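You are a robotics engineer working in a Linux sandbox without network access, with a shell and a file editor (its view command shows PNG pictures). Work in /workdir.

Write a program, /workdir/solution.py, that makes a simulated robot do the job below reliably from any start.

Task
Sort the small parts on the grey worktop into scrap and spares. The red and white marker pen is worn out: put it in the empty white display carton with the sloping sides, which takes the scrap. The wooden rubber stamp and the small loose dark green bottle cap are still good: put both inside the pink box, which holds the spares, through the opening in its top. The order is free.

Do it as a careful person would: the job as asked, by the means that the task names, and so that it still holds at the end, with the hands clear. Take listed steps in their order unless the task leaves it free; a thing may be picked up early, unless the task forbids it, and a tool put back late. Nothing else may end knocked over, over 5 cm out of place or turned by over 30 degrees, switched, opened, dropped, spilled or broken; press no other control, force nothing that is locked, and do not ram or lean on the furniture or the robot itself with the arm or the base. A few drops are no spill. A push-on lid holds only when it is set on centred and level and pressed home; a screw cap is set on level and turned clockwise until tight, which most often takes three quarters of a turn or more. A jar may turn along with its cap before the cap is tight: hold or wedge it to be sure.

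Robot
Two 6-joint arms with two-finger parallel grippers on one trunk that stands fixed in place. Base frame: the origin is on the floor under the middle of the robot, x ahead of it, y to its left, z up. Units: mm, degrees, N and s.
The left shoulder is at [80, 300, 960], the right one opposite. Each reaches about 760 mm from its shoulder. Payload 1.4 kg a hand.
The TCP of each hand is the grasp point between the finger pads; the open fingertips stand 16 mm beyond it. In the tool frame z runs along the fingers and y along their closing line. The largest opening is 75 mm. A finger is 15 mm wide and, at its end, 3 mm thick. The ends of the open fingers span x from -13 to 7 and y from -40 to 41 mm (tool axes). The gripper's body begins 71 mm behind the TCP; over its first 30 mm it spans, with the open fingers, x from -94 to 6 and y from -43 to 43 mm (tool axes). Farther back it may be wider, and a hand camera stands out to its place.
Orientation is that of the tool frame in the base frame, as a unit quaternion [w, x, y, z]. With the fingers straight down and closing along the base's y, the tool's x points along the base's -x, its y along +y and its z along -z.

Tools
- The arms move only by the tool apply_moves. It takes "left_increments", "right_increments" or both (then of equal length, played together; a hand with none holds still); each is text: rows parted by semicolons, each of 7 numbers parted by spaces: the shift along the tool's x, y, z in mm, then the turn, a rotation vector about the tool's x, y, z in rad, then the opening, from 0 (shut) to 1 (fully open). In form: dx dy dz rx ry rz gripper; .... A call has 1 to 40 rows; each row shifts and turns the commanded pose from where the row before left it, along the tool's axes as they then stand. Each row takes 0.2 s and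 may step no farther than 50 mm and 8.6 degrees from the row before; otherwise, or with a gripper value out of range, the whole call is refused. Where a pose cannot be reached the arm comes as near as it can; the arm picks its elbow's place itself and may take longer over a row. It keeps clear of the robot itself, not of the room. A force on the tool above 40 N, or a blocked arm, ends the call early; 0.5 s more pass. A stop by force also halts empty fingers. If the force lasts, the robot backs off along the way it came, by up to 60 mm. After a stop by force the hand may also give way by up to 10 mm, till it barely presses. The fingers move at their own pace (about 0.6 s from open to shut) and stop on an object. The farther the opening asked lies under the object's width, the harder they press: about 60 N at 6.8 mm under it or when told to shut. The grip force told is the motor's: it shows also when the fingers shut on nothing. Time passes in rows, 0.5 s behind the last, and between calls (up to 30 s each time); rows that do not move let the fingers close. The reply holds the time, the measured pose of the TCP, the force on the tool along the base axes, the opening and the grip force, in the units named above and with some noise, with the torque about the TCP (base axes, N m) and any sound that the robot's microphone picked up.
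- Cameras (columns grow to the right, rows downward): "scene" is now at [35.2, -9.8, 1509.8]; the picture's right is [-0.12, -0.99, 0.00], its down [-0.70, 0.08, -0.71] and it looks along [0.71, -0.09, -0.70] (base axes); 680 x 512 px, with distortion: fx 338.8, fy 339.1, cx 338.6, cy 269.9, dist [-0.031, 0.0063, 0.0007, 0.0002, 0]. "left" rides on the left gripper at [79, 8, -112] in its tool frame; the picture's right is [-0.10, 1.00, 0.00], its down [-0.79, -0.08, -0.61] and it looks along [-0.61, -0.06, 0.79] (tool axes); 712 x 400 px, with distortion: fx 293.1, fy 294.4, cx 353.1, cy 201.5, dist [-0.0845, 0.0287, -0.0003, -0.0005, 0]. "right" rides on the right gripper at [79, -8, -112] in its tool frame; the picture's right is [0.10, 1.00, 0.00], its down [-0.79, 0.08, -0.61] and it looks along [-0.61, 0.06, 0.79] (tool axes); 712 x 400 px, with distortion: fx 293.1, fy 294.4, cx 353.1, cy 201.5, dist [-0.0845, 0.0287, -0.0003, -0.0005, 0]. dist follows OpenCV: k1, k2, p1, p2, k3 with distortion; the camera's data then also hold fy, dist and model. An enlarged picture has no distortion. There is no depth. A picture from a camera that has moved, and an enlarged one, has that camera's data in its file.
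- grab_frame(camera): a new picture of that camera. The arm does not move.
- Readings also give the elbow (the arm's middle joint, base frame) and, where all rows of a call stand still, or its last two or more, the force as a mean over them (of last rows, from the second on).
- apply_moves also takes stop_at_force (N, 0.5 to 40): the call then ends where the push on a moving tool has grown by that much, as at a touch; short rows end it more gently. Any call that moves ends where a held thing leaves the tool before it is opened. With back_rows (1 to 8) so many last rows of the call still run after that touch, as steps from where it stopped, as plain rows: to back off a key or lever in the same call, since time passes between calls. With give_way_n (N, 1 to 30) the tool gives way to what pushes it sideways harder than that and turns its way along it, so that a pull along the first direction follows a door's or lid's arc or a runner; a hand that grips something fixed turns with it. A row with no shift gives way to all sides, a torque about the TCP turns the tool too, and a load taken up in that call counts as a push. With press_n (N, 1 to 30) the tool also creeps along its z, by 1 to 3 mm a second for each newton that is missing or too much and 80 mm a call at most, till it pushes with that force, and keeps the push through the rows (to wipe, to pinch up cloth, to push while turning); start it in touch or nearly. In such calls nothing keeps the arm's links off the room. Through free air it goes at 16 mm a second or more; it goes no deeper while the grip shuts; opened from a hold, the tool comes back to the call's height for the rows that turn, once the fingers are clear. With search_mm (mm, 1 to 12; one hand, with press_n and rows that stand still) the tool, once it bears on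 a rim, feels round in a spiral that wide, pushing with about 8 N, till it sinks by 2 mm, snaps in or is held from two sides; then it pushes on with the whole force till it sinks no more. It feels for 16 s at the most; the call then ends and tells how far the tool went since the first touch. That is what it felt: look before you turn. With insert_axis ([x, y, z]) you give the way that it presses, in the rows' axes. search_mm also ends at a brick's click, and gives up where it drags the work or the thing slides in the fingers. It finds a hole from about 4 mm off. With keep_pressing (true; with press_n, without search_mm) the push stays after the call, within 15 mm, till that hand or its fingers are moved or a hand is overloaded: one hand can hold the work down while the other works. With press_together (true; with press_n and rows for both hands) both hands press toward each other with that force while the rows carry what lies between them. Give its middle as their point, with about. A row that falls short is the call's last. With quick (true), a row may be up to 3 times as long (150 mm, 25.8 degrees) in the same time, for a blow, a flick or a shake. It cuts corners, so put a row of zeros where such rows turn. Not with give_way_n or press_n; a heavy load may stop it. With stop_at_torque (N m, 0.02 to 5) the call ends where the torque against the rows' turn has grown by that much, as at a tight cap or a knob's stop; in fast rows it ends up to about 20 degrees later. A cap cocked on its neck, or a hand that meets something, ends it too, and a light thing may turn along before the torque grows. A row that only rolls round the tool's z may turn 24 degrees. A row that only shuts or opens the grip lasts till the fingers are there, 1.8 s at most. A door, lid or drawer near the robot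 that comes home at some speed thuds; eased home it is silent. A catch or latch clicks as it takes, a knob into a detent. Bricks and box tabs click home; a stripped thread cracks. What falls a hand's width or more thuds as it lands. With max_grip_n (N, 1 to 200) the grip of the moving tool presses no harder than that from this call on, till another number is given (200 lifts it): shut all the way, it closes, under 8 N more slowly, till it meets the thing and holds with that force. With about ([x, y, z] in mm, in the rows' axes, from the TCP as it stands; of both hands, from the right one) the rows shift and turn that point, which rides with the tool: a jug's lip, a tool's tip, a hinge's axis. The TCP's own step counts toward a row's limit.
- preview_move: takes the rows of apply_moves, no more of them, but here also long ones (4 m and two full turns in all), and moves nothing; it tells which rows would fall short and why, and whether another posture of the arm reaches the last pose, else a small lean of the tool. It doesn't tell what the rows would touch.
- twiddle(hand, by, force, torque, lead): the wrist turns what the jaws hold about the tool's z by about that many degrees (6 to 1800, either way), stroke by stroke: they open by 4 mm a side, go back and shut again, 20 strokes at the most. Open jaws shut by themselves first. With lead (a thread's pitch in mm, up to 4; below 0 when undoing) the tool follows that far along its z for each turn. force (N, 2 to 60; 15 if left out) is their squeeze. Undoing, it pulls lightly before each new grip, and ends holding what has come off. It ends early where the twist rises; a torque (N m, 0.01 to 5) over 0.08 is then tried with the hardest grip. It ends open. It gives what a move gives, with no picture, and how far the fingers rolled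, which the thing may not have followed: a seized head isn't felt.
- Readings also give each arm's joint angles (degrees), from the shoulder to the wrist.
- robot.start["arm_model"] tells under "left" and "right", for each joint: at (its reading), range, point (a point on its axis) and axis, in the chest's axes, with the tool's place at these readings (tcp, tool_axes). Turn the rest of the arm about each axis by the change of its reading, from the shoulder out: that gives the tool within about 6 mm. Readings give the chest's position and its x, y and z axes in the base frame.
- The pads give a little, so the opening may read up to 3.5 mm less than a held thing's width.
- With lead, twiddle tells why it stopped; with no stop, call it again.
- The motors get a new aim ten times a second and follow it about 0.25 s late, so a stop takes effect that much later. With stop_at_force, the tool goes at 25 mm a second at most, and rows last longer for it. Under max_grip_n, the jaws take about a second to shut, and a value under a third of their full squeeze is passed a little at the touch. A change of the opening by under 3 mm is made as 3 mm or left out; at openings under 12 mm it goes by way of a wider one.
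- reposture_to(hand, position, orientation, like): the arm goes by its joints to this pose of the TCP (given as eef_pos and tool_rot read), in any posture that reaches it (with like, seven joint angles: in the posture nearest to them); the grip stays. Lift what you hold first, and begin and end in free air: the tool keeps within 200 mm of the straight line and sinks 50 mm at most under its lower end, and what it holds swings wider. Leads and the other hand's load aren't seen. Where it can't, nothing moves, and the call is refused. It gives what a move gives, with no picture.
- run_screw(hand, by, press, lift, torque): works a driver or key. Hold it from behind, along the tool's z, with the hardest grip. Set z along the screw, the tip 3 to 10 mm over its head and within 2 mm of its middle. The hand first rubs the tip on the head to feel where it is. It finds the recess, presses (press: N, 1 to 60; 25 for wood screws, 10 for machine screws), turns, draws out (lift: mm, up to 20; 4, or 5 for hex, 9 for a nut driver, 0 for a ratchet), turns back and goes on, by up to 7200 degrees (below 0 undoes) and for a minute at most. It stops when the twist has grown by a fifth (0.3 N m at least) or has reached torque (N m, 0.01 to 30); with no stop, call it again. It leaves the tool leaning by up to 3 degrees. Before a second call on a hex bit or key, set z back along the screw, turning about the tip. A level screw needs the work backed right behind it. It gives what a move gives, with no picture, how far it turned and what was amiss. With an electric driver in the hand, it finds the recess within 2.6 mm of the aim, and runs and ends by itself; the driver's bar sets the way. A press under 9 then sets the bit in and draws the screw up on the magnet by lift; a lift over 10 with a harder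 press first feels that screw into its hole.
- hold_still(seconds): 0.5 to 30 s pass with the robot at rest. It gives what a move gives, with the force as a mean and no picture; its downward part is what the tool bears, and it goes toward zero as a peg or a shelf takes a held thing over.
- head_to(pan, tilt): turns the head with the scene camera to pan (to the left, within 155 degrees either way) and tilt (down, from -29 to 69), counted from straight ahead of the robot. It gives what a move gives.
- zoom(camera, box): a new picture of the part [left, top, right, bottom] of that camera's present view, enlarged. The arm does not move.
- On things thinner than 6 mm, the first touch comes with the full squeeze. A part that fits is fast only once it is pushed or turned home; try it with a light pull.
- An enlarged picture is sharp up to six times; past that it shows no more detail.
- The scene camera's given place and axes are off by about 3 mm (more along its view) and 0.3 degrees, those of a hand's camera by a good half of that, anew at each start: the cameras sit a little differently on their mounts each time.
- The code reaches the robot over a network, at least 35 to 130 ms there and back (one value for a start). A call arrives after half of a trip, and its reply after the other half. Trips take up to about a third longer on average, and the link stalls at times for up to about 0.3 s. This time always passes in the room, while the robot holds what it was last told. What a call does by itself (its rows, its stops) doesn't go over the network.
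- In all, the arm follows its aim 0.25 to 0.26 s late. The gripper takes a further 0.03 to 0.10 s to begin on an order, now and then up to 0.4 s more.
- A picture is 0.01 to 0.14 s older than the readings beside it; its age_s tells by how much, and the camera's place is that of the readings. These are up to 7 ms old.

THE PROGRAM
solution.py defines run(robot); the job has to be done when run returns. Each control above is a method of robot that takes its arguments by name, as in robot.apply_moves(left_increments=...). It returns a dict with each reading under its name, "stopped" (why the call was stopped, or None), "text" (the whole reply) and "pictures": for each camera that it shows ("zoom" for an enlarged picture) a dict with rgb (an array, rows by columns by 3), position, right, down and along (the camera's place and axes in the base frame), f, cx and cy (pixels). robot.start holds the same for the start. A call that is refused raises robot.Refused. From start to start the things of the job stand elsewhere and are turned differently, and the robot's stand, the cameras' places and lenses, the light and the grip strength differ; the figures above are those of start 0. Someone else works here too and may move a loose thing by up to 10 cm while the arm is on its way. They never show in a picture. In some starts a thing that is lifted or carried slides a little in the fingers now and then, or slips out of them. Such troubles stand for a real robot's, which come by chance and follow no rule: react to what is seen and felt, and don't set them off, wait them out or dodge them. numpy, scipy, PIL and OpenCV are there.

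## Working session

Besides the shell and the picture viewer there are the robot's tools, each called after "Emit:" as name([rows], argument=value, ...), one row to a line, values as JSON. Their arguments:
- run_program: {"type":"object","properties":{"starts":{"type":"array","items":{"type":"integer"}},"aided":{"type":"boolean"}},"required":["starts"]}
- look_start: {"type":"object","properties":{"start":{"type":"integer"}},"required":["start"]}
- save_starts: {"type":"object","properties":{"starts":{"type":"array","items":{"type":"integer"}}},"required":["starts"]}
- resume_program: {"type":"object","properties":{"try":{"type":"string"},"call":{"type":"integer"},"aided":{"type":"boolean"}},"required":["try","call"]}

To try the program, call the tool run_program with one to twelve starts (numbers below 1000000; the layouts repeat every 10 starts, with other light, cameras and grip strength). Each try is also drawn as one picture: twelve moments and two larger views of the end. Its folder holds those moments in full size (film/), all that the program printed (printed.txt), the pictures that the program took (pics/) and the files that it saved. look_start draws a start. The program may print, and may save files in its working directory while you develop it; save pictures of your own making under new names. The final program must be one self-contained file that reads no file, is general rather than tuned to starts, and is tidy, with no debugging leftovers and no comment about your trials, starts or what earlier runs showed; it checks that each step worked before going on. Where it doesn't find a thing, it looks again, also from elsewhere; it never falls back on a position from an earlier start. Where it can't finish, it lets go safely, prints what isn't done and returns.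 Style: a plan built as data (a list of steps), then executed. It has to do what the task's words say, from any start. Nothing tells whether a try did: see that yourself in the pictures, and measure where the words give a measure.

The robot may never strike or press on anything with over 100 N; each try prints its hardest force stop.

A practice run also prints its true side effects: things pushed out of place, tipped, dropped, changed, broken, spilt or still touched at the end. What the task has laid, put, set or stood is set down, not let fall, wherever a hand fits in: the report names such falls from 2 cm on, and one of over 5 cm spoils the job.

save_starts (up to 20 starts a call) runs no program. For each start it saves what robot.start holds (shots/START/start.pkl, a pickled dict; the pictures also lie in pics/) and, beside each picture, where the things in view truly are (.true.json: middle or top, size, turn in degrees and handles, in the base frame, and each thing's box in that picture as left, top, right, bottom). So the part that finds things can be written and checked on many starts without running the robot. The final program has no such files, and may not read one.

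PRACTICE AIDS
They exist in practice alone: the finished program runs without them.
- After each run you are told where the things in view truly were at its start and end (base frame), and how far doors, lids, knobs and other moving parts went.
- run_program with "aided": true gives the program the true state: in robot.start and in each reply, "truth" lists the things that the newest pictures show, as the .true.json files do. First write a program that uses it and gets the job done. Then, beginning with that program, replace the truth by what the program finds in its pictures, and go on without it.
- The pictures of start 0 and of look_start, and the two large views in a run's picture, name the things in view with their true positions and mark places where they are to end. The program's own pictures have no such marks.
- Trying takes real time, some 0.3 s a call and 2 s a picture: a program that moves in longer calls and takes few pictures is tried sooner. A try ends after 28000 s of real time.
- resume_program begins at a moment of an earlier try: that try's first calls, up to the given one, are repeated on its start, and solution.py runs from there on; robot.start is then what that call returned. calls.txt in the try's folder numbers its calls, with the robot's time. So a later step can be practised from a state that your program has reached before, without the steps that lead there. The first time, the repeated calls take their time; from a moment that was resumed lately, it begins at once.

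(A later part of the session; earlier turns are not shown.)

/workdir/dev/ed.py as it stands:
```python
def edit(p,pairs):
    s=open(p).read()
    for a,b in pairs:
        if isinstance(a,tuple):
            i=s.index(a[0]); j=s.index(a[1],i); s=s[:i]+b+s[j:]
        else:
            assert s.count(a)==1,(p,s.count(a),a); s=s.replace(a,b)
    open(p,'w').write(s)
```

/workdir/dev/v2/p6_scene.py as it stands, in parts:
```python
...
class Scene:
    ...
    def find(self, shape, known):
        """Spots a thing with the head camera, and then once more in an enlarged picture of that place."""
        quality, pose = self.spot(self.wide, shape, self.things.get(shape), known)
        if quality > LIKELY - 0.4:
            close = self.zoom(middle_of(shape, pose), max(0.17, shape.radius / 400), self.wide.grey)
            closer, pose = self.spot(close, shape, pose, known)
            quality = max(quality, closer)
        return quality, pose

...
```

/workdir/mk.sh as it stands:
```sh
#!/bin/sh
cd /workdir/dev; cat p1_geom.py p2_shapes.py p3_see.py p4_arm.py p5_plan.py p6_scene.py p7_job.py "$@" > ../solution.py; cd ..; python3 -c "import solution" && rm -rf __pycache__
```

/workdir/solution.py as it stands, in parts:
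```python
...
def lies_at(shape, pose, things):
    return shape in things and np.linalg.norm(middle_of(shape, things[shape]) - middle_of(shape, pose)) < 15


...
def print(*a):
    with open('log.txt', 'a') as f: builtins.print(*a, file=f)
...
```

Emit:
run_program(starts=[80,81,82,83,84,85,86,87,88,89])

```text
start 80: the program ran to its end; ended at 417 s after 173 calls; force stops 0; side effects: none; picture: runs/018_start80/film.png
truly, at the start (base frame, mm): rubber stamp middle [438.0, 158.0, 909.0], turned -127.0 degrees; pink sweets box middle [608.0, 73.0, 897.0], turned 104.0 degrees; marker pen middle [433.0, -86.0, 879.0], turned -148.0 degrees; display carton middle [616.0, -218.0, 917.0], turned -83.0 degrees; lid middle [450.0, -226.0, 884.0], turned -90.0 degrees; sponge middle [445.0, 605.0, 956.0]; spray bottle middle [530.0, 510.0, 1075.0], turned 10.0 degrees; microfibre cloth middle [611.0, -562.0, 873.0], its own corners [[434.0, -404.0, 873.0], [455.0, -727.0, 874.0], [777.0, -713.0, 873.0], [757.0, -391.0, 875.0]], 100% lying open; cleaning cupboard drawer middle [587.0, -561.0, 740.0], slid to 0.0 (shut 0.0, open 445.0); top side unit drawer middle [587.0, -10.0, 744.0], slid to 0.0 (shut 0.0, open 445.0)
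truly, at the end (base frame, mm): rubber stamp middle [617.0, 100.0, 913.0], turned -156.0 degrees; pink sweets box middle [608.0, 73.0, 897.0], turned 104.0 degrees; marker pen middle [614.0, -218.0, 882.0], turned -173.0 degrees; display carton middle [616.0, -218.0, 917.0], turned -83.0 degrees; lid middle [566.0, 73.0, 886.0], turned -71.0 degrees; sponge middle [445.0, 605.0, 956.0]; spray bottle trigger middle [494.0, 504.0, 1165.0], turned to -0.0 degrees (shut 0.0, open 20.0); spray bottle middle [530.0, 510.0, 1075.0], turned 10.0 degrees
truly, parts that move: cleaning cupboard drawer slides from 0 (shut) to 445 (open) mm: 0 at the start, 0 to 0 on the way, 0 at the end; top side unit drawer slides from 0 (shut) to 445 (open) mm: 0 at the start, 0 to 0 on the way, 0 at the end; spray bottle trigger turns from 0 (shut) to 20 (open) degrees: -0 at the start, -0 to -0 on the way, -0 at the end; barcode scanner trigger turns from 0 (shut) to 12 (open) degrees: -0 at the start, -0 to -0 on the way, -0 at the end; second side unit drawer slides from 0 (shut) to 445 (open) mm: 0 at the start, 0 to 0 on the way, 0 at the end

start 81: the program ran to its end; ended at 435 s after 178 calls; force stops 0; side effects: none; picture: runs/018_start81/film.png
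truly, at the start (base frame, mm): rubber stamp middle [549.0, 198.0, 909.0], turned 76.0 degrees; pink sweets box middle [653.0, 51.0, 897.0], turned -93.0 degrees; marker pen middle [466.0, -153.0, 879.0], turned 23.0 degrees; display carton middle [642.0, -214.0, 917.0], turned 29.0 degrees; lid middle [500.0, -239.0, 884.0], turned -90.0 degrees; spray bottle middle [580.0, 510.0, 1075.0], turned 10.0 degrees; microfibre cloth middle [661.0, -562.0, 873.0], its own corners [[484.0, -404.0, 873.0], [505.0, -727.0, 874.0], [827.0, -713.0, 873.0], [807.0, -391.0, 875.0]], 100% lying open; spray bottle trigger middle [544.0, 504.0, 1165.0], turned to -0.0 degrees (shut 0.0, open 20.0); cleaning cupboard drawer middle [637.0, -561.0, 740.0], slid to 0.0 (shut 0.0, open 445.0); top side unit drawer middle [637.0, -10.0, 744.0], slid to 0.0 (shut 0.0, open 445.0); shampoo bottle middle [730.0, 493.0, 1030.0], turned 58.0 degrees; ink pad middle [850.0, -219.0, 878.0], turned -90.0 degrees; barcode scanner trigger middle [797.0, 125.0, 995.0], turned to -0.0 degrees (shut 0.0, open 12.0)
truly, at the end (base frame, mm): rubber stamp middle [667.0, 30.0, 913.0], turned 8.0 degrees; pink sweets box middle [653.0, 50.0, 897.0], turned -93.0 degrees; marker pen middle [670.0, -205.0, 882.0], turned -79.0 degrees; display carton middle [642.0, -214.0, 917.0], turned 29.0 degrees; sponge middle [495.0, 605.0, 956.0]; spray bottle trigger middle [544.0, 504.0, 1165.0], turned to -0.0 degrees (shut 0.0, open 20.0); spray bottle middle [580.0, 510.0, 1075.0], turned 10.0 degrees
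truly, parts that move: spray bottle trigger turns from 0 (shut) to 20 (open) degrees: -0 at the start, -0 to -0 on the way, -0 at the end; cleaning cupboard drawer slides from 0 (shut) to 445 (open) mm: 0 at the start, 0 to 0 on the way, 0 at the end; top side unit drawer slides from 0 (shut) to 445 (open) mm: 0 at the start, 0 to 0 on the way, 0 at the end; barcode scanner trigger turns from 0 (shut) to 12 (open) degrees: -0 at the start, -0 to -0 on the way, -0 at the end; second side unit drawer slides from 0 (shut) to 445 (open) mm: 0 at the start, 0 to 0 on the way, 0 at the end; third side unit drawer slides from 0 (shut) to 445 (open) mm: 0 at the start, 0 to 0 on the way, 0 at the end

start 82: the program ran to its end; ended at 418 s after 188 calls; force stops 0; side effects: none; picture: runs/018_start82/film.png
truly, at the start (base frame, mm): rubber stamp middle [516.0, 201.0, 909.0], turned -93.0 degrees; pink sweets box middle [627.0, 32.0, 897.0], turned -93.0 degrees; marker pen middle [461.0, -3.0, 879.0], turned 1.0 degrees; display carton middle [580.0, -184.0, 917.0], turned -175.0 degrees; lid middle [450.0, -242.0, 884.0], turned -90.0 degrees; sponge middle [445.0, 605.0, 956.0]; spray bottle middle [530.0, 510.0, 1075.0], turned 10.0 degrees; spray bottle trigger middle [494.0, 504.0, 1165.0], turned to -0.0 degrees (shut 0.0, open 20.0); microfibre cloth middle [611.0, -562.0, 873.0], its own corners [[434.0, -404.0, 873.0], [455.0, -727.0, 874.0], [777.0, -713.0, 873.0], [757.0, -391.0, 875.0]], 100% lying open; cleaning cupboard drawer middle [587.0, -561.0, 740.0], slid to 0.0 (shut 0.0, open 445.0); top side unit drawer middle [587.0, -10.0, 744.0], slid to 0.0 (shut 0.0, open 445.0)
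truly, at the end (base frame, mm): rubber stamp middle [637.0, 14.0, 913.0], turned -171.0 degrees; pink sweets box middle [625.0, 31.0, 897.0], turned -92.0 degrees; marker pen middle [590.0, -176.0, 881.0], turned -61.0 degrees; display carton middle [580.0, -184.0, 917.0], turned -175.0 degrees; lid middle [589.0, 30.0, 886.0], turned -93.0 degrees; sponge middle [445.0, 605.0, 956.0]; spray bottle trigger middle [494.0, 504.0, 1165.0], turned to -0.0 degrees (shut 0.0, open 20.0); spray bottle middle [530.0, 510.0, 1075.0], turned 10.0 degrees; microfibre cloth middle [611.0, -562.0, 873.0], its own corners [[434.0, -404.0, 873.0], [455.0, -727.0, 874.0], [777.0, -713.0, 873.0], [757.0, -391.0, 875.0]], 100% lying open
truly, parts that move: spray bottle trigger turns from 0 (shut) to 20 (open) degrees: -0 at the start, -0 to -0 on the way, -0 at the end; cleaning cupboard drawer slides from 0 (shut) to 445 (open) mm: 0 at the start, 0 to 0 on the way, 0 at the end; top side unit drawer slides from 0 (shut) to 445 (open) mm: 0 at the start, 0 to 0 on the way, 0 at the end; barcode scanner trigger turns from 0 (shut) to 12 (open) degrees: -0 at the start, -0 to -0 on the way, -0 at the end; second side unit drawer slides from 0 (shut) to 445 (open) mm: 0 at the start, 0 to 0 on the way, 0 at the end; third side unit drawer slides from 0 (shut) to 445 (open) mm: 0 at the start, 0 to 0 on the way, 0 at the end

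start 83: the program ran to its end; ended at 689 s after 260 calls; force stops 0; side effects: none; picture: runs/018_start83/film.png
truly, at the start (base frame, mm): rubber stamp middle [548.0, 110.0, 909.0], turned -16.0 degrees; pink sweets box middle [690.0, 43.0, 897.0], turned 93.0 degrees; marker pen middle [516.0, -170.0, 879.0], turned 43.0 degrees; display carton middle [656.0, -279.0, 917.0], turned -4.0 degrees; lid middle [500.0, -310.0, 884.0], turned -90.0 degrees; spray bottle middle [580.0, 460.0, 1075.0], turned 10.0 degrees; spray bottle trigger middle [544.0, 454.0, 1165.0], turned to -0.0 degrees (shut 0.0, open 20.0); top side unit drawer middle [637.0, -60.0, 744.0], slid to 0.0 (shut 0.0, open 445.0); microfibre cloth middle [661.0, -612.0, 873.0], its own corners [[484.0, -454.0, 873.0], [505.0, -777.0, 874.0], [827.0, -763.0, 873.0], [807.0, -441.0, 875.0]], 100% lying open; cleaning cupboard drawer middle [637.0, -611.0, 740.0], slid to 0.0 (shut 0.0, open 445.0); shampoo bottle middle [759.0, 480.0, 1030.0], turned -161.0 degrees; ink pad middle [850.0, -290.0, 878.0], turned -90.0 degrees; second side unit drawer middle [637.0, -60.0, 609.0], slid to 0.0 (shut 0.0, open 445.0)
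truly, at the end (base frame, mm): rubber stamp middle [698.0, 68.0, 913.0], turned -9.0 degrees; pink sweets box middle [690.0, 43.0, 897.0], turned 93.0 degrees; marker pen middle [683.0, -289.0, 882.0], turned 73.0 degrees; display carton middle [656.0, -279.0, 917.0], turned -4.0 degrees; lid middle [648.0, 66.0, 886.0], turned -77.0 degrees; sponge middle [495.0, 555.0, 956.0]; spray bottle trigger middle [544.0, 454.0, 1165.0], turned to -0.0 degrees (shut 0.0, open 20.0); spray bottle middle [580.0, 460.0, 1075.0], turned 10.0 degrees
truly, parts that move: spray bottle trigger turns from 0 (shut) to 20 (open) degrees: -0 at the start, -0 to -0 on the way, -0 at the end; top side unit drawer slides from 0 (shut) to 445 (open) mm: 0 at the start, 0 to 0 on the way, 0 at the end; cleaning cupboard drawer slides from 0 (shut) to 445 (open) mm: 0 at the start, 0 to 0 on the way, 0 at the end; second side unit drawer slides from 0 (shut) to 445 (open) mm: 0 at the start, 0 to 0 on the way, 0 at the end; barcode scanner trigger turns from 0 (shut) to 12 (open) degrees: -0 at the start, -0 to -0 on the way, -0 at the end; third side unit drawer slides from 0 (shut) to 445 (open) mm: 0 at the start, 0 to 0 on the way, 0 at the end

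start 84: the program ran to its end; ended at 433 s after 186 calls; force stops 0; side effects: none; picture: runs/018_start84/film.png
truly, at the start (base frame, mm): rubber stamp middle [444.0, -61.0, 909.0], turned 166.0 degrees; pink sweets box middle [577.0, 36.0, 897.0], turned 167.0 degrees; marker pen middle [473.0, -193.0, 879.0], turned -12.0 degrees; display carton middle [655.0, -176.0, 917.0], turned 158.0 degrees; lid middle [500.0, -273.0, 884.0], turned -90.0 degrees; spray bottle middle [580.0, 510.0, 1075.0], turned 10.0 degrees; microfibre cloth middle [661.0, -562.0, 873.0], its own corners [[484.0, -404.0, 873.0], [505.0, -727.0, 874.0], [827.0, -713.0, 873.0], [807.0, -391.0, 875.0]], 100% lying open; cleaning cupboard drawer middle [637.0, -561.0, 740.0], slid to 0.0 (shut 0.0, open 445.0); shampoo bottle middle [692.0, 533.0, 1030.0], turned -14.0 degrees; top side unit drawer middle [637.0, -10.0, 744.0], slid to 0.0 (shut 0.0, open 445.0); ink pad middle [850.0, -253.0, 878.0], turned -90.0 degrees
truly, at the end (base frame, mm): rubber stamp middle [551.0, 46.0, 913.0], turned -118.0 degrees; pink sweets box middle [571.0, 29.0, 897.0], turned 167.0 degrees; marker pen middle [664.0, -164.0, 882.0], turned 32.0 degrees; display carton middle [655.0, -176.0, 917.0], turned 158.0 degrees; lid middle [545.0, -4.0, 886.0], turned 177.0 degrees; sponge middle [495.0, 605.0, 956.0]; spray bottle trigger middle [544.0, 504.0, 1165.0], turned to -0.0 degrees (shut 0.0, open 20.0); spray bottle middle [580.0, 510.0, 1075.0], turned 10.0 degrees
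truly, parts that move: cleaning cupboard drawer slides from 0 (shut) to 445 (open) mm: 0 at the start, 0 to 0 on the way, 0 at the end; top side unit drawer slides from 0 (shut) to 445 (open) mm: 0 at the start, 0 to 0 on the way, 0 at the end; spray bottle trigger turns from 0 (shut) to 20 (open) degrees: -0 at the start, -0 to -0 on the way, -0 at the end; barcode scanner trigger turns from 0 (shut) to 12 (open) degrees: -0 at the start, -0 to -0 on the way, -0 at the end; second side unit drawer slides from 0 (shut) to 445 (open) mm: 0 at the start, 0 to 0 on the way, 0 at the end; third side unit drawer slides from 0 (shut) to 445 (open) mm: 0 at the start, 0 to 0 on the way, 0 at the end

start 85: the program ran to its end; ended at 496 s after 194 calls; force stops 0; side effects: none; picture: runs/018_start85/film.png
truly, at the start (base frame, mm): rubber stamp middle [527.0, 287.0, 909.0], turned -82.0 degrees; pink sweets box middle [655.0, 232.0, 897.0], turned -12.0 degrees; marker pen middle [451.0, 39.0, 879.0], turned 119.0 degrees; display carton middle [653.0, 38.0, 917.0], turned -72.0 degrees; lid middle [500.0, -70.0, 884.0], turned -90.0 degrees; sponge middle [495.0, 655.0, 956.0]; microfibre cloth middle [661.0, -512.0, 873.0], its own corners [[484.0, -354.0, 873.0], [505.0, -677.0, 874.0], [827.0, -663.0, 873.0], [807.0, -341.0, 875.0]], 100% lying open; cleaning cupboard drawer middle [637.0, -511.0, 740.0], slid to 0.0 (shut 0.0, open 445.0); spray bottle middle [580.0, 560.0, 1075.0], turned 10.0 degrees; spray bottle trigger middle [544.0, 554.0, 1165.0], turned to -0.0 degrees (shut 0.0, open 20.0); top side unit drawer middle [637.0, 40.0, 744.0], slid to 0.0 (shut 0.0, open 445.0)
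truly, at the end (base frame, mm): rubber stamp middle [676.0, 244.0, 913.0], turned -93.0 degrees; pink sweets box middle [655.0, 232.0, 897.0], turned -12.0 degrees; marker pen middle [639.0, 48.0, 882.0], turned -138.0 degrees; display carton middle [653.0, 38.0, 917.0], turned -72.0 degrees; lid middle [672.0, 196.0, 888.0], turned -63.0 degrees; sponge middle [495.0, 655.0, 956.0]; spray bottle trigger middle [544.0, 554.0, 1165.0], turned to -0.0 degrees (shut 0.0, open 20.0); spray bottle middle [580.0, 560.0, 1075.0], turned 10.0 degrees
truly, parts that move: cleaning cupboard drawer slides from 0 (shut) to 445 (open) mm: 0 at the start, 0 to 0 on the way, 0 at the end; spray bottle trigger turns from 0 (shut) to 20 (open) degrees: -0 at the start, -0 to -0 on the way, -0 at the end; top side unit drawer slides from 0 (shut) to 445 (open) mm: 0 at the start, 0 to 0 on the way, 0 at the end; barcode scanner trigger turns from 0 (shut) to 12 (open) degrees: -0 at the start, -0 to -0 on the way, -0 at the end; second side unit drawer slides from 0 (shut) to 445 (open) mm: 0 at the start, 0 to 0 on the way, 0 at the end; third side unit drawer slides from 0 (shut) to 445 (open) mm: 0 at the start, 0 to 0 on the way, 0 at the end

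start 86: the program ran to its end; ended at 501 s after 186 calls; force stops 0; side effects: none; picture: runs/018_start86/film.png
truly, at the start (base frame, mm): rubber stamp middle [453.0, 268.0, 909.0], turned -70.0 degrees; pink sweets box middle [605.0, 269.0, 897.0], turned 105.0 degrees; marker pen middle [541.0, 59.0, 879.0], turned -75.0 degrees; display carton middle [660.0, 13.0, 917.0], turned 0.0 degrees; lid middle [500.0, -67.0, 884.0], turned -90.0 degrees; microfibre cloth middle [661.0, -512.0, 873.0], its own corners [[484.0, -354.0, 873.0], [505.0, -677.0, 874.0], [827.0, -663.0, 873.0], [807.0, -341.0, 875.0]], 100% lying open; cleaning cupboard drawer middle [637.0, -511.0, 740.0], slid to 0.0 (shut 0.0, open 445.0); spray bottle middle [580.0, 560.0, 1075.0], turned 10.0 degrees; sponge middle [495.0, 655.0, 956.0]; top side unit drawer middle [637.0, 40.0, 744.0], slid to 0.0 (shut 0.0, open 445.0); spray bottle trigger middle [544.0, 554.0, 1165.0], turned to -0.0 degrees (shut 0.0, open 20.0)
truly, at the end (base frame, mm): rubber stamp middle [612.0, 295.0, 913.0], turned -154.0 degrees; pink sweets box middle [605.0, 269.0, 897.0], turned 104.0 degrees; marker pen middle [661.0, -12.0, 882.0], turned -54.0 degrees; display carton middle [660.0, 13.0, 917.0], turned 0.0 degrees; lid middle [567.0, 275.0, 888.0], turned -25.0 degrees; sponge middle [495.0, 655.0, 956.0]; spray bottle trigger middle [544.0, 554.0, 1165.0], turned to -0.0 degrees (shut 0.0, open 20.0); spray bottle middle [580.0, 560.0, 1075.0], turned 10.0 degrees
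truly, parts that move: cleaning cupboard drawer slides from 0 (shut) to 445 (open) mm: 0 at the start, 0 to 0 on the way, 0 at the end; top side unit drawer slides from 0 (shut) to 445 (open) mm: 0 at the start, 0 to 0 on the way, 0 at the end; spray bottle trigger turns from 0 (shut) to 20 (open) degrees: -0 at the start, -0 to -0 on the way, -0 at the end; barcode scanner trigger turns from 0 (shut) to 12 (open) degrees: -0 at the start, -0 to -0 on the way, -0 at the end; second side unit drawer slides from 0 (shut) to 445 (open) mm: 0 at the start, 0 to 0 on the way, 0 at the end; third side unit drawer slides from 0 (shut) to 445 (open) mm: 0 at the start, 0 to 0 on the way, 0 at the end

start 87: the program ran to its end; ended at 595 s after 236 calls; force stops 0; side effects: none; picture: runs/018_start87/film.png
truly, at the start (base frame, mm): rubber stamp middle [511.0, 265.0, 909.0], turned -63.0 degrees; pink sweets box middle [581.0, 102.0, 897.0], turned 126.0 degrees; marker pen middle [451.0, 171.0, 879.0], turned 98.0 degrees; display carton middle [645.0, -123.0, 917.0], turned 75.0 degrees; lid middle [500.0, -126.0, 884.0], turned -90.0 degrees; sponge middle [495.0, 605.0, 956.0]; spray bottle middle [580.0, 510.0, 1075.0], turned 10.0 degrees; spray bottle trigger middle [544.0, 504.0, 1165.0], turned to -0.0 degrees (shut 0.0, open 20.0); microfibre cloth middle [661.0, -562.0, 873.0], its own corners [[484.0, -404.0, 873.0], [505.0, -727.0, 874.0], [827.0, -713.0, 873.0], [807.0, -391.0, 875.0]], 100% lying open; cleaning cupboard drawer middle [637.0, -561.0, 740.0], slid to 0.0 (shut 0.0, open 445.0); top side unit drawer middle [637.0, -10.0, 744.0], slid to 0.0 (shut 0.0, open 445.0)
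truly, at the end (base frame, mm): rubber stamp middle [582.0, 132.0, 913.0], turned -133.0 degrees; pink sweets box middle [581.0, 102.0, 897.0], turned 126.0 degrees; marker pen middle [644.0, -109.0, 882.0], turned 178.0 degrees; display carton middle [645.0, -123.0, 917.0], turned 75.0 degrees; lid middle [540.0, 98.0, 888.0], turned -105.0 degrees; sponge middle [495.0, 605.0, 956.0]; spray bottle trigger middle [544.0, 504.0, 1165.0], turned to -0.0 degrees (shut 0.0, open 20.0); spray bottle middle [580.0, 510.0, 1075.0], turned 10.0 degrees
truly, parts that move: spray bottle trigger turns from 0 (shut) to 20 (open) degrees: -0 at the start, -0 to -0 on the way, -0 at the end; cleaning cupboard drawer slides from 0 (shut) to 445 (open) mm: 0 at the start, 0 to 0 on the way, 0 at the end; top side unit drawer slides from 0 (shut) to 445 (open) mm: 0 at the start, 0 to 0 on the way, 0 at the end; barcode scanner trigger turns from 0 (shut) to 12 (open) degrees: -0 at the start, -0 to -0 on the way, -0 at the end; second side unit drawer slides from 0 (shut) to 445 (open) mm: 0 at the start, 0 to 0 on the way, 0 at the end; third side unit drawer slides from 0 (shut) to 445 (open) mm: 0 at the start, 0 to 0 on the way, 0 at the end

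start 88: the program ran to its end; ended at 425 s after 190 calls; force stops 0; side effects: none; picture: runs/018_start88/film.png
truly, at the start (base frame, mm): rubber stamp middle [449.0, 132.0, 909.0], turned -104.0 degrees; pink sweets box middle [585.0, 85.0, 897.0], turned 36.0 degrees; marker pen middle [457.0, -25.0, 879.0], turned -95.0 degrees; display carton middle [599.0, -169.0, 917.0], turned -4.0 degrees; lid middle [450.0, -228.0, 884.0], turned -90.0 degrees; spray bottle middle [530.0, 560.0, 1075.0], turned 10.0 degrees; top side unit drawer middle [587.0, 40.0, 744.0], slid to 0.0 (shut 0.0, open 445.0); microfibre cloth middle [611.0, -512.0, 873.0], its own corners [[434.0, -354.0, 873.0], [455.0, -677.0, 874.0], [777.0, -663.0, 873.0], [757.0, -341.0, 875.0]], 100% lying open; cleaning cupboard drawer middle [587.0, -511.0, 740.0], slid to 0.0 (shut 0.0, open 445.0); barcode scanner trigger middle [747.0, 136.0, 995.0], turned to -0.0 degrees (shut 0.0, open 12.0); shampoo bottle middle [696.0, 549.0, 1030.0], turned -91.0 degrees; barcode scanner middle [780.0, 142.0, 966.0], turned -80.0 degrees; second side unit drawer middle [587.0, 40.0, 609.0], slid to 0.0 (shut 0.0, open 445.0)
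truly, at the end (base frame, mm): rubber stamp middle [606.0, 84.0, 913.0], turned -63.0 degrees; pink sweets box middle [585.0, 85.0, 897.0], turned 36.0 degrees; marker pen middle [622.0, -171.0, 882.0], turned -105.0 degrees; display carton middle [599.0, -169.0, 917.0], turned -4.0 degrees; lid middle [578.0, 131.0, 886.0], turned 27.0 degrees; sponge middle [445.0, 655.0, 956.0]; spray bottle trigger middle [494.0, 554.0, 1165.0], turned to -0.0 degrees (shut 0.0, open 20.0); spray bottle middle [530.0, 560.0, 1075.0], turned 10.0 degrees; microfibre cloth middle [611.0, -512.0, 873.0], its own corners [[434.0, -354.0, 873.0], [455.0, -677.0, 874.0], [777.0, -663.0, 873.0], [757.0, -341.0, 875.0]], 100% lying open
truly, parts that move: top side unit drawer slides from 0 (shut) to 445 (open) mm: 0 at the start, 0 to 0 on the way, 0 at the end; cleaning cupboard drawer slides from 0 (shut) to 445 (open) mm: 0 at the start, 0 to 0 on the way, 0 at the end; barcode scanner trigger turns from 0 (shut) to 12 (open) degrees: -0 at the start, -0 to -0 on the way, -0 at the end; second side unit drawer slides from 0 (shut) to 445 (open) mm: 0 at the start, 0 to 0 on the way, 0 at the end; spray bottle trigger turns from 0 (shut) to 20 (open) degrees: -0 at the start, -0 to -0 on the way, -0 at the end; third side unit drawer slides from 0 (shut) to 445 (open) mm: 0 at the start, 0 to 0 on the way, 0 at the end

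start 89: the program ran to its end; ended at 520 s after 191 calls; force stops 0; side effects: none; picture: runs/018_start89/film.png
truly, at the start (base frame, mm): rubber stamp middle [406.0, 147.0, 909.0], turned 153.0 degrees; pink sweets box middle [589.0, 156.0, 897.0], turned -32.0 degrees; marker pen middle [482.0, -30.0, 879.0], turned 87.0 degrees; display carton middle [608.0, -202.0, 917.0], turned 69.0 degrees; lid middle [450.0, -223.0, 884.0], turned -90.0 degrees; spray bottle middle [530.0, 510.0, 1075.0], turned 10.0 degrees; sponge middle [445.0, 605.0, 956.0]; spray bottle trigger middle [494.0, 504.0, 1165.0], turned to -0.0 degrees (shut 0.0, open 20.0); microfibre cloth middle [611.0, -562.0, 873.0], its own corners [[434.0, -404.0, 873.0], [455.0, -727.0, 874.0], [777.0, -713.0, 873.0], [757.0, -391.0, 875.0]], 100% lying open; cleaning cupboard drawer middle [587.0, -561.0, 740.0], slid to 0.0 (shut 0.0, open 445.0); top side unit drawer middle [587.0, -10.0, 744.0], slid to 0.0 (shut 0.0, open 445.0); shampoo bottle middle [697.0, 480.0, 1030.0], turned -100.0 degrees
truly, at the end (base frame, mm): rubber stamp middle [610.0, 158.0, 913.0], turned -129.0 degrees; pink sweets box middle [589.0, 156.0, 897.0], turned -32.0 degrees; marker pen middle [606.0, -193.0, 882.0], turned -39.0 degrees; display carton middle [608.0, -202.0, 917.0], turned 69.0 degrees; lid middle [583.0, 123.0, 888.0], turned -85.0 degrees; sponge middle [445.0, 605.0, 956.0]; spray bottle trigger middle [494.0, 504.0, 1165.0], turned to -0.0 degrees (shut 0.0, open 20.0); spray bottle middle [530.0, 510.0, 1075.0], turned 10.0 degrees
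truly, parts that move: spray bottle trigger turns from 0 (shut) to 20 (open) degrees: -0 at the start, -0 to -0 on the way, -0 at the end; cleaning cupboard drawer slides from 0 (shut) to 445 (open) mm: 0 at the start, 0 to 0 on the way, 0 at the end; top side unit drawer slides from 0 (shut) to 445 (open) mm: 0 at the start, 0 to 0 on the way, 0 at the end; barcode scanner trigger turns from 0 (shut) to 12 (open) degrees: -0 at the start, -0 to -0 on the way, -0 at the end; second side unit drawer slides from 0 (shut) to 445 (open) mm: 0 at the start, 0 to 0 on the way, 0 at the end; third side unit drawer slides from 0 (shut) to 445 (open) mm: 0 at the start, 0 to 0 on the way, 0 at the end
```

```bash
cd /workdir && python3 dev/s.py 018 | cut -c1-330; echo; sed -n '/STEP.*cap/,$p' runs/018_start84/log.txt | cut -c1-230; grep -n "survey" runs/018_start84/log.txt | cut -c1-200
```

```text
018_start80 
   pen r c0.8: w15.7 low5.7 
   stamp l c2.2: w30.0 low2.1 
   cap l c15.9: miss[0.4, -0.9, 2.3] w23.0 low17.5
018_start81 
   pen r c13.1: w15.9 L7FAIL(car 0.42/53 c0.65) low14.7 carton=1.38 
   stamp l c4.5: w29.9 low4.5 carton=1.39 
   cap r c29.8: w23.0 low22.1 carton=1.37
018_start82 
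   pen r c6.0: w15.8 low3.3 
   stamp l c4.3: w30.1 low4.7 
   cap r c18.7: w23.1 low18.1
018_start83 
   pen r c9.2: L1FAIL(pen 0.00/165 c0.27) <<marker pen is not where it was>> 
   pen r c10.1: miss[2.1, 0.1, 1.8] L4(pen 0.59/181 c0.61) w15.8 L9(car 0.56/186 c0.28) low7.4 
   stamp l c3.6: w30.0 low8.6 
   cap r>None c38.7: w23.0 low-0.1 
   cap l c22.0: w23.0 low19.2
018_start84 
   pen r c14.9: w15.9 miss[-1.0, -0.1, -2.4] low12.3 
   stamp l c3.0: w30.1 L13[load 0.65/154 [ 0.5 -1. 0.1 -0.2 1.3 -0.1]] L16[load 0.70/50 [-2. 0.1 1.9 1. 13.3 -1.2]] low-0.6 
   cap r c13.2: w22.9 miss[-0.4, -0.2, -3.5] low22.0
018_start85 
   pen l c8.5: w15.6 low5.2 
   stamp l c2.1: w30.0 low2.7 
   cap l c13.0: w22.8 low20.9
018_start86 
   pen l c31.1: w15.6 low16.3 
   stamp l c3.5: miss[-0.5, 0.0, 2.1] w30.0 low2.2 
   cap l c10.8: w22.8 low17.2
018_start87 
   pen l>None c34.0: w16.0 miss[2.2, -2.1, 2.2] low1.3 
   pen r c16.3: w15.8 low6.0 carton=1.36 
   stamp l c2.5: w30.2 low2.2 box=1.51 carton=1.39 
   cap l c10.0: w23.0 miss[-1.2, 0.8, -2.6] low16.7 box=1.48
018_start88 
   pen r c5.9: w15.7 low10.2 
   stamp l c2.3: w30.2 low3.4 
   cap l c14.8: w22.9 low19.5
018_start89 
   stamp l c2.9: L4(sta 0.59/185 c0.69) w30.0 miss[1.0, -0.1, 3.0] low1.8 
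   pen r c8.6: w16.8 L15FAIL(car 0.20/20 c0.21) L16FAIL() low9.7 
   cap l c11.6: w23.1 low20.2

STEP call 129 bottle cap right pink box cost 13.2
  look 17 right bottle cap True [ 484.2 -276.1  945.8] tilt 40 az 1 yz 0 step [ 2.  -0.9  5.9 -1.   0.3 -1.4] box 0.82/120 c0.67 car 0.67/143 c0.24 sta 0.46/13 c0.02 cap 1.00/96 c0.88 
  look 18 right bottle cap True [ 507.  -270.6  932.7] tilt 45 az 2 yz 0 step [ 0.8  1.  -1.  -0.   0.3 -0.2] box 0.82/109 c0.73 car 0.75/137 c0.36 cap 1.00/96 c0.87 
  creep miss [-0.6 -0.6  0.4 -0.  -0.1 -0. ] lag [ 0.6 -1.1  5.6 -0.2 -0.5  0.1] F [2.0, 0.0, -1.3]
  look 19 right bottle cap True [ 506.1 -268.3  907.9] tilt 45 az 3 yz 0 step [ 0.   0.8 -0.8 -0.  -0.2 -0. ] box 0.84/114 c0.80 car 0.73/115 c0.19 cap 0.79/96 c0.76 
  creep miss [-0.5  0.  -0.1  0.1  0.4  0.1] lag [-1.6 -0.8 -4.5 -0.2  0.8  0.2] F [0.3, 0.5, 2.4]
  look 20 right bottle cap True [ 507.1 -268.7  895.7] tilt 45 az 3 yz 0 step [ 0.3  0.6  0.7 -0.1 -0.4 -0. ] box 0.94/78 c0.69 car 0.72/93 c0.31 cap 0.76/96 c0.51 
  took call 150 width 22.9 grip [-4.  -0.5 25.2] tilt 45 az 7 yz 0
  look 21 right pink box True [480.8   6.8 973.7] tilt 47 az -7 yz -2 step [  1.8 -12.3  -0.4  -2.8  -1.1   0.7] box 0.81/191 c0.86 car 0.88/262 c0.85 sta 0.82/62 c0.71 pen 1.00/47 c0.94 load 0.92/53 [-0.9 -0.7  0.4  0.3 -0.  -0.2
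  look 22 right pink box True [553.4  21.9 981.1] tilt 46 az -5 yz 0 step [-2.8  3.6 -1.4  0.3  0.2 -0.1] box 0.89/132 c1.00 car 0.74/248 c0.63 sta 0.68/71 c0.76 pen 0.96/85 c0.98 load 0.91/54 [ 0.6 -0.2 -1.4 -0.2  0.6  0.3]
  creep miss [ 0.5 -0.1  1.  -0.2  0.1 -0. ] lag [ 0.8 -1.4  9.6  0.5 -0.8 -0.4] F [6.6, 5.3, 1.3]
  look 23 right pink box True [558.8  15.7 928.1] tilt 44 az -5 yz 0 step [-0.3 -1.   0.1  0.   0.4  0. ] box 0.84/127 c0.96 car 0.85/240 c0.62 sta 0.45/28 c0.68 pen 0.96/47 c0.95 load 1.00/16 [-1.4 -0.  -1.1  0.  -1.4  0. ]
  creep miss [-0.4 -0.2 -3.5 -0.3  0.5  0.3] lag [ -4.3  -3.9 -12.4  -1.5   2.3   0.4] F [-3.8, -4.5, 2.1]
  look 24 right pink box True [560.8  15.9 918.3] tilt 46 az -5 yz 0 step [ 1.2 -0.5  3.   0.1 -0.4 -0.1] box 0.76/128 c0.94 car 0.85/237 c0.63 sta 0.27/15 c0.71 pen 0.98/45 c0.96 load 0.00/0 [0. 0. 0. 0. 0. 0.]
  release: lowest 22.0 [560.8  15.9 918.3] tilt 46 az -5 yz 0
  survey box [576.  33. 870.] 167 up1.0 1.70 | carton [ 665. -175.  870.] 158 up1.0 1.45 | stamp [560.  50. 870.] 62 up1.0 1.92 | cap [559.  13. 874.] -14 up1.0 0.01 | pen [ 672. -159.  882.] 31 up1.0 1.93 missing []
1:  survey box [583.  40. 870.] 167 up1.0 1.75 | carton [ 665. -173.  870.] 158 up1.0 1.60 | stamp [449. -58. 870.] 166 up1.0 1.96 | cap [ 507. -272.  870.] -0 up1.0 1.97 | pen [ 477. -189.  879.] -12
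17:  survey box [583.  40. 870.] 167 up1.0 1.75 | carton [ 665. -175.  870.] 158 up1.0 1.45 | stamp [449. -58. 870.] 166 up1.0 1.97 | cap [ 507. -272.  870.] -3 up1.0 1.95 | pen [ 672. -159.  882.] 31
33:  survey box [583.  40. 870.] 167 up1.0 1.69 | carton [ 665. -175.  870.] 158 up1.0 1.47 | stamp [569.  61. 870.] 67 up1.0 1.85 | cap [ 507. -272.  870.] -4 up1.0 1.95 | pen [ 672. -159.  882.] 31 
49:  survey box [576.  33. 870.] 167 up1.0 1.70 | carton [ 665. -175.  870.] 158 up1.0 1.45 | stamp [560.  50. 870.] 62 up1.0 1.92 | cap [559.  13. 874.] -14 up1.0 0.01 | pen [ 672. -159.  882.] 31 up
```

```bash
cd /workdir && ./mk.sh && wc -l solution.py && (python3 -m pyflakes solution.py 2>&1 | head; python3 -m pycodestyle --max-line-length=120 solution.py 2>&1 | head); python3 - <<'E'
import ast,re,collections
src=open('/workdir/solution.py').read(); t=ast.parse(src)
defs=set(); uses=collections.Counter()
for n in ast.walk(t):
    if isinstance(n,(ast.FunctionDef,ast.ClassDef)): defs.add(n.name)
    if isinstance(n,ast.Name):
        (uses.update([n.id]) if isinstance(n.ctx,ast.Load) else defs.add(n.id))
    if isinstance(n,ast.Attribute):
        (uses.update([n.attr]) if isinstance(n.ctx,ast.Load) else defs.add(n.attr))
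    if isinstance(n,ast.alias): defs.add((n.asname or n.name))
print('unused:',sorted(d for d in defs if not uses[d]))
for f in ast.walk(t):
    if isinstance(f,ast.FunctionDef):
        loads={n.id for n in ast.walk(f) if isinstance(n,ast.Name) and isinstance(n.ctx,ast.Load)}
        st={n.id for n in ast.walk(f) if isinstance(n,ast.Name) and isinstance(n.ctx,ast.Store)}|{a.arg for a in f.args.args}
        u=st-loads-{'_','self'}
        if u: print(f.name,u)
print('long',[i for i,l in enumerate(src.split('\n'),1) if len(l)>120])
print(re.findall(r'.*(?:open\(|pickle|truth|imwrite|print\().*',src))
E
grep -n "#" solution.py | cut -c1-170
```

```text
1590 solution.py
python3.13: No module named pyflakes
python3.13: No module named pycodestyle
unused: ['_', '__init__', '__post_init__', 'run']
paint {'normals'}
paint {'normals'}
paint {'normals'}
long []
['            print(f"the {arm.holding.name} has slipped out")', '            print(f"Planning anew: {trouble}")', '            print(f"Not done: the {arm.side} hand is not clear: {trouble}")', '        print(f"Not done: the {shape.name} is not seen in the {PARTS[shape].home.name}")']
18:TOP = 870.0                                    # height of the worktop
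19:WORK_AREA = ((340.0, 830.0), (-470.0, 400.0))  # the x and y range in which things are looked for
23:# ---------------------------------------------------------------- poses
76:# ---------------------------------------------------------------- shapes
153:    paint: object            # the colour at given points with given normals
154:    colour: int              # the colour that sets it off from the worktop
155:    grain: float             # spacing of the points that are compared with a picture
156:    rests: list              # the ways it can lie, each with the turn after which it looks the same
157:    lines: list = None       # its sharp edges; round things are known by their outline
203:SLOT = (-7.3, 48.1)  # the opening in the top of the pink box, along the box's x
207:    length, width, wall, top, card = 73, 59.8, 52, 54.1, 1.2  # length and width are counted from the middle
227:    width, length, card, floor, lip = 61, 91, 2.7, 2.5, 13.8  # width and length are counted from the middle
228:    rim = [(-length, lip), (-61, 20), (56, 91), (length, 93)]  # y and z along the top of a sloping side
252:    length, width, height, bevel = 30.7, 14.8, 17.1, 2.15  # of its block; length and width from the middle
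288:# ---------------------------------------------------------------- the hand, in the tool frame
290:# A finger's cross-sections: their z, the x of the finger's back, and its thickness.
301:# ---------------------------------------------------------------- pictures
595:# ---------------------------------------------------------------- the arms
601:STICKING = np.array([0.12, 0.45, 0.3, 0.3, 0.15, 0.15])  # how far a moving joint trails its aim, at the least
621:        self.mount = invert(self.read) @ View(start["pictures"][side]).pose  # the camera in the tool frame
622:        self.offset, self.twist = np.zeros(3), np.eye(4)                     # from the readings to the room
623:        self.doubt = 40       # mm by which a part of the hand may be elsewhere than thought
624:        self.grey = None      # the worktop's colour as the hand's camera sees it
625:        self.holding = None   # the held thing
626:        self.grip = None      # the pose of the tool in that thing's frame
627:        self.origin = None    # the pose from which that thing was taken
628:        self.mishaps = []     # poses of the tool in which the present step has gone wrong
711:        if lag[:3].max() > 20 or lag[3:].max() > 5:  # out of reach: the robot goes on from where it got to
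752:# ---------------------------------------------------------------- room for the hand
771:# Grades of clearance, from tight to ample: sideways and upward room in mm for the fingers'
772:# ends and a held thing, the same for the rest of the hand, and what making do with it costs.
783:        self.spots = np.empty((0, 2))  # places where a thing may be set down for a while
839:# ---------------------------------------------------------------- ways to hold and to set down
846:    width: float        # between the pads when it is held
847:    squeeze: float      # N
850:    grips: np.ndarray   # poses of the tool in the thing's frame
851:    costs: np.ndarray   # of each grip
852:    twins: np.ndarray   # the motions that leave the thing as it is
940:    for mishap in arm.mishaps[1:]:  # one mishap may be chance
981:# ---------------------------------------------------------------- the plan
984:DEAD_END_COST = 200.0   # of a place on the worktop from which no way leads on
985:CAP_FIRST_COST = 12.0   # the cap may roll to where the stamp is to stand
993:    container: Shape     # None for the worktop
994:    end: int             # of the box's opening
995:    grasp: np.ndarray    # pose of the tool, in the frame of the thing as it lies
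996:    goal: np.ndarray     # pose in which the thing is let go
1188:# ---------------------------------------------------------------- where the things are
1190:# How far the hand may be from where it is thought to be, as spreads for a Freedom.
1193:LIKELY, CLEAR = 1.25, 1.6  # how well a thing has to fit a picture to count as found, and to be beyond doubt
1194:ENOUGH = {BOX: 1.55, CARTON: 1.35, STAMP: 1.8, CAP: 1.8, PEN: 1.75}  # and how well to end the search for it
1320:# ---------------------------------------------------------------- doing it
1324:MOST_SETBACKS = 8  # with one thing, before it is given up
1325:MOST_PUTS = 3      # tries with one grip, before the thing is set down to be taken anew
1337:        self.queried = set()  # things beside the present step that have been looked for again
1338:        self.puts = 0         # tries at setting down the thing that is held
1344:    # ---- moving
1409:    # ---- checking
1454:    # ---- the steps
1500:        arm.grip = grip @ shift(y=(invert(grip) @ step.grasp)[1, 3])  # the jaws draw the thing to their middle
1545:    # ---- the whole job
```

```bash
cd /workdir && python3 - <<'E'
import re,glob,collections,numpy as np
for f in sorted(glob.glob('runs/01[4-8]_*/log.txt')):
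    q=collections.defaultdict(list)
    for l in open(f):
        if l.startswith('  survey'):
            for n,v in re.findall(r'(box|carton|stamp|cap|pen) \[[^\]]*\] \S+ up\S+ (\S+)',l): q[n].append(float(v))
    print(f[5:-8].ljust(13),' '.join('%s %.2f/%.2f'%(n,v[0],min(v)) for n,v in q.items()))
E
```

```text
014_start60   box 1.95/1.79 carton 1.64/1.61 stamp 1.92/1.79 cap 1.96/1.96 pen 1.90/1.78
014_start61   box 1.88/1.73 carton 1.54/1.37 stamp 1.91/1.69 cap 1.95/1.53 pen 1.89/1.89
014_start62   box 1.88/1.78 carton 1.61/1.60 stamp 1.88/1.79 cap 1.94/1.89 pen 1.77/1.77
014_start63   box 1.81/1.67 carton 1.64/1.45 stamp 1.91/1.81 cap 1.92/1.92 pen 1.89/1.83
014_start66   box 1.86/1.68 carton 1.63/1.62 stamp 1.95/1.71 cap 1.96/1.62 pen 1.90/1.90
014_start67   box 1.83/1.83 carton 1.52/1.38 stamp 1.94/1.91 cap 1.95/1.94 pen 1.91/1.44
015_start100  box 1.95/1.78 carton 1.61/1.53 stamp 1.89/1.83 cap 1.95/1.95 pen 1.92/1.71
015_start104  box 1.79/1.77 carton 1.57/1.42 stamp 1.97/1.96 cap 1.92/1.92 pen 1.93/1.86
015_start105  box 1.64/1.60 carton 1.64/1.59 stamp 1.92/1.56 cap 1.96/0.60 pen 1.92/1.90
015_start108  box 1.84/1.72 carton 1.71/1.62 stamp 1.87/1.60 cap 1.97/1.11 pen 1.90/1.84
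015_start109  box 1.75/1.67 carton 1.56/1.56 stamp 1.75/1.73 cap 1.93/1.31 pen 1.92/1.71
016_start101  box 1.89/1.74 carton 1.54/1.37 stamp 1.94/1.72 cap 1.94/0.00 pen 1.89/1.85
016_start102  box 1.89/1.88 carton 1.65/1.51 stamp 1.96/1.95 cap 1.96/1.85 pen 1.81/1.81
016_start103  box 1.80/1.67 carton 1.66/1.52 stamp 1.93/1.73 cap 1.93/0.00 pen 1.88/1.81
016_start106  box 1.82/1.74 carton 1.73/1.70 stamp 1.92/1.87 cap 1.95/1.68 pen 1.92/1.92
016_start107  box 1.88/1.87 carton 1.61/1.53 stamp 1.94/1.94 cap 1.95/1.95 pen 1.89/1.79
017_start70   box 1.96/1.79 carton 1.69/1.63 stamp 1.91/1.87 cap 1.96/0.03 pen 1.92/1.72
017_start71   box 1.89/1.74 carton 1.60/1.43 stamp 1.92/1.76 cap 1.90/0.00 pen 1.92/1.87
017_start72   box 1.89/1.75 carton 1.63/1.54 stamp 1.94/1.82 cap 1.95/0.00 pen 1.78/1.78
017_start73   box 1.82/1.69 carton 1.65/1.47 stamp 1.90/1.79 cap 1.93/0.05 pen 1.89/1.78
017_start74   box 1.74/1.63 carton 1.77/1.61 stamp 1.91/1.87 cap 1.93/0.48 pen 1.95/1.85
017_start75   box 1.72/1.57 carton 1.61/1.59 stamp 1.91/1.69 cap 1.93/0.00 pen 1.93/1.76
017_start76   box 1.84/1.67 carton 1.57/1.57 stamp 1.92/1.76 cap 1.96/0.19 pen 1.91/1.89
017_start77   box 1.89/1.72 carton 1.60/1.55 stamp 1.92/1.84 cap 1.94/1.57 pen 1.90/1.75
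017_start78   box 1.73/1.63 carton 1.79/1.66 stamp 1.85/1.77 cap 1.93/1.45 pen 1.92/1.83
017_start79   box 1.79/1.71 carton 1.72/1.71 stamp 1.78/1.78 cap 1.96/1.25 pen 1.92/1.86
018_start80   box 1.95/1.80 carton 1.62/1.55 stamp 1.87/1.82 cap 1.97/0.00 pen 1.91/1.75
018_start81   box 1.88/1.73 carton 1.51/1.37 stamp 1.95/1.83 cap 1.93/0.00 pen 1.89/1.82
018_start82   box 1.88/1.73 carton 1.71/1.54 stamp 1.96/1.86 cap 1.96/0.00 pen 1.80/1.80
018_start83   box 1.80/1.67 carton 1.74/1.58 stamp 1.85/1.75 cap 1.92/0.00 pen 1.93/1.77
018_start84   box 1.75/1.69 carton 1.60/1.45 stamp 1.96/1.85 cap 1.97/0.01 pen 1.91/1.91
018_start85   box 1.70/1.65 carton 1.64/1.63 stamp 1.86/1.75 cap 1.95/0.38 pen 1.92/1.83
018_start86   box 1.85/1.68 carton 1.60/1.60 stamp 1.89/1.75 cap 1.93/0.37 pen 1.90/1.84
018_start87   box 1.69/1.48 carton 1.55/1.36 stamp 1.95/1.80 cap 1.88/1.76 pen 1.87/1.71
018_start88   box 1.88/1.80 carton 1.70/1.63 stamp 1.88/1.82 cap 1.96/0.01 pen 1.91/1.81
018_start89   box 1.74/1.69 carton 1.61/1.58 stamp 1.85/1.71 cap 1.96/1.78 pen 1.90/1.88
```

```bash
cd /workdir/dev && python3 - <<'E'
exec(open('ed.py').read())
edit('p6_scene.py', [
('''# and how well to end the search for it
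''','''# and how well to end the search for it
UNMOVED = 0.2              # what it adds to the fit if a thing is found where it was before
'''),
('''            quality = max(quality, closer)
''','''            quality = max(quality, closer) + UNMOVED * lies_at(shape, pose, self.things)
''')])
E
cd .. && ./mk.sh && sed -n 1186,1200p solution.py && sed -n '/def find/,/return quality, pose/p' solution.py && tail -22 solution.py && md5sum solution.py && cp solution.py dev/good2.py
```

```text
# ---------------------------------------------------------------- where the things are

# How far the hand may be from where it is thought to be, as spreads for a Freedom.
WIDE, NEAR, CLOSE = ((mm,) * 3 + (degrees,) * 3 for mm, degrees in ((9, 3), (4, 1.2), (2, 0.6)))
HEAD_POSES = [(0, 48), (-25, 50), (25, 50)]
LIKELY, CLEAR = 1.25, 1.6  # how well a thing has to fit a picture to count as found, and to be beyond doubt
ENOUGH = {BOX: 1.55, CARTON: 1.35, STAMP: 1.8, CAP: 1.8, PEN: 1.75}  # and how well to end the search for it
UNMOVED = 0.2              # what it adds to the fit if a thing is found where it was before


class Scene:
    """Where the things are, kept up to date from the pictures. A held thing is not among them."""

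    def find(self, shape, known):
        """Spots a thing with the head camera, and then once more in an enlarged picture of that place."""
        quality, pose = self.spot(self.wide, shape, self.things.get(shape), known)
        if quality > LIKELY - 0.4:
            close = self.zoom(middle_of(shape, pose), max(0.17, shape.radius / 400), self.wide.grey)
            closer, pose = self.spot(close, shape, pose, known)
            quality = max(quality, closer) + UNMOVED * lies_at(shape, pose, self.things)
        return quality, pose
        self.park(arm)


def run(robot):
    job = Job(robot)
    for _ in range(MOST_PLANS):
        try:
            job.take_stock()
            plan = job.make_plan()
            for step in plan:
                job.carry_out(step)
            if not plan or not job.undone():
                break
        except (Trouble, robot.Refused) as trouble:
            print(f"Planning anew: {trouble}")
    for arm in job.arms.values():
        try:
            job.withdraw(arm)
        except (Trouble, robot.Refused) as trouble:
            print(f"Not done: the {arm.side} hand is not clear: {trouble}")
    for shape in job.undone():
        print(f"Not done: the {shape.name} is not seen in the {PARTS[shape].home.name}")
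fcd2229ed0de2c5e2bacc701b3eb9d43  solution.py
```

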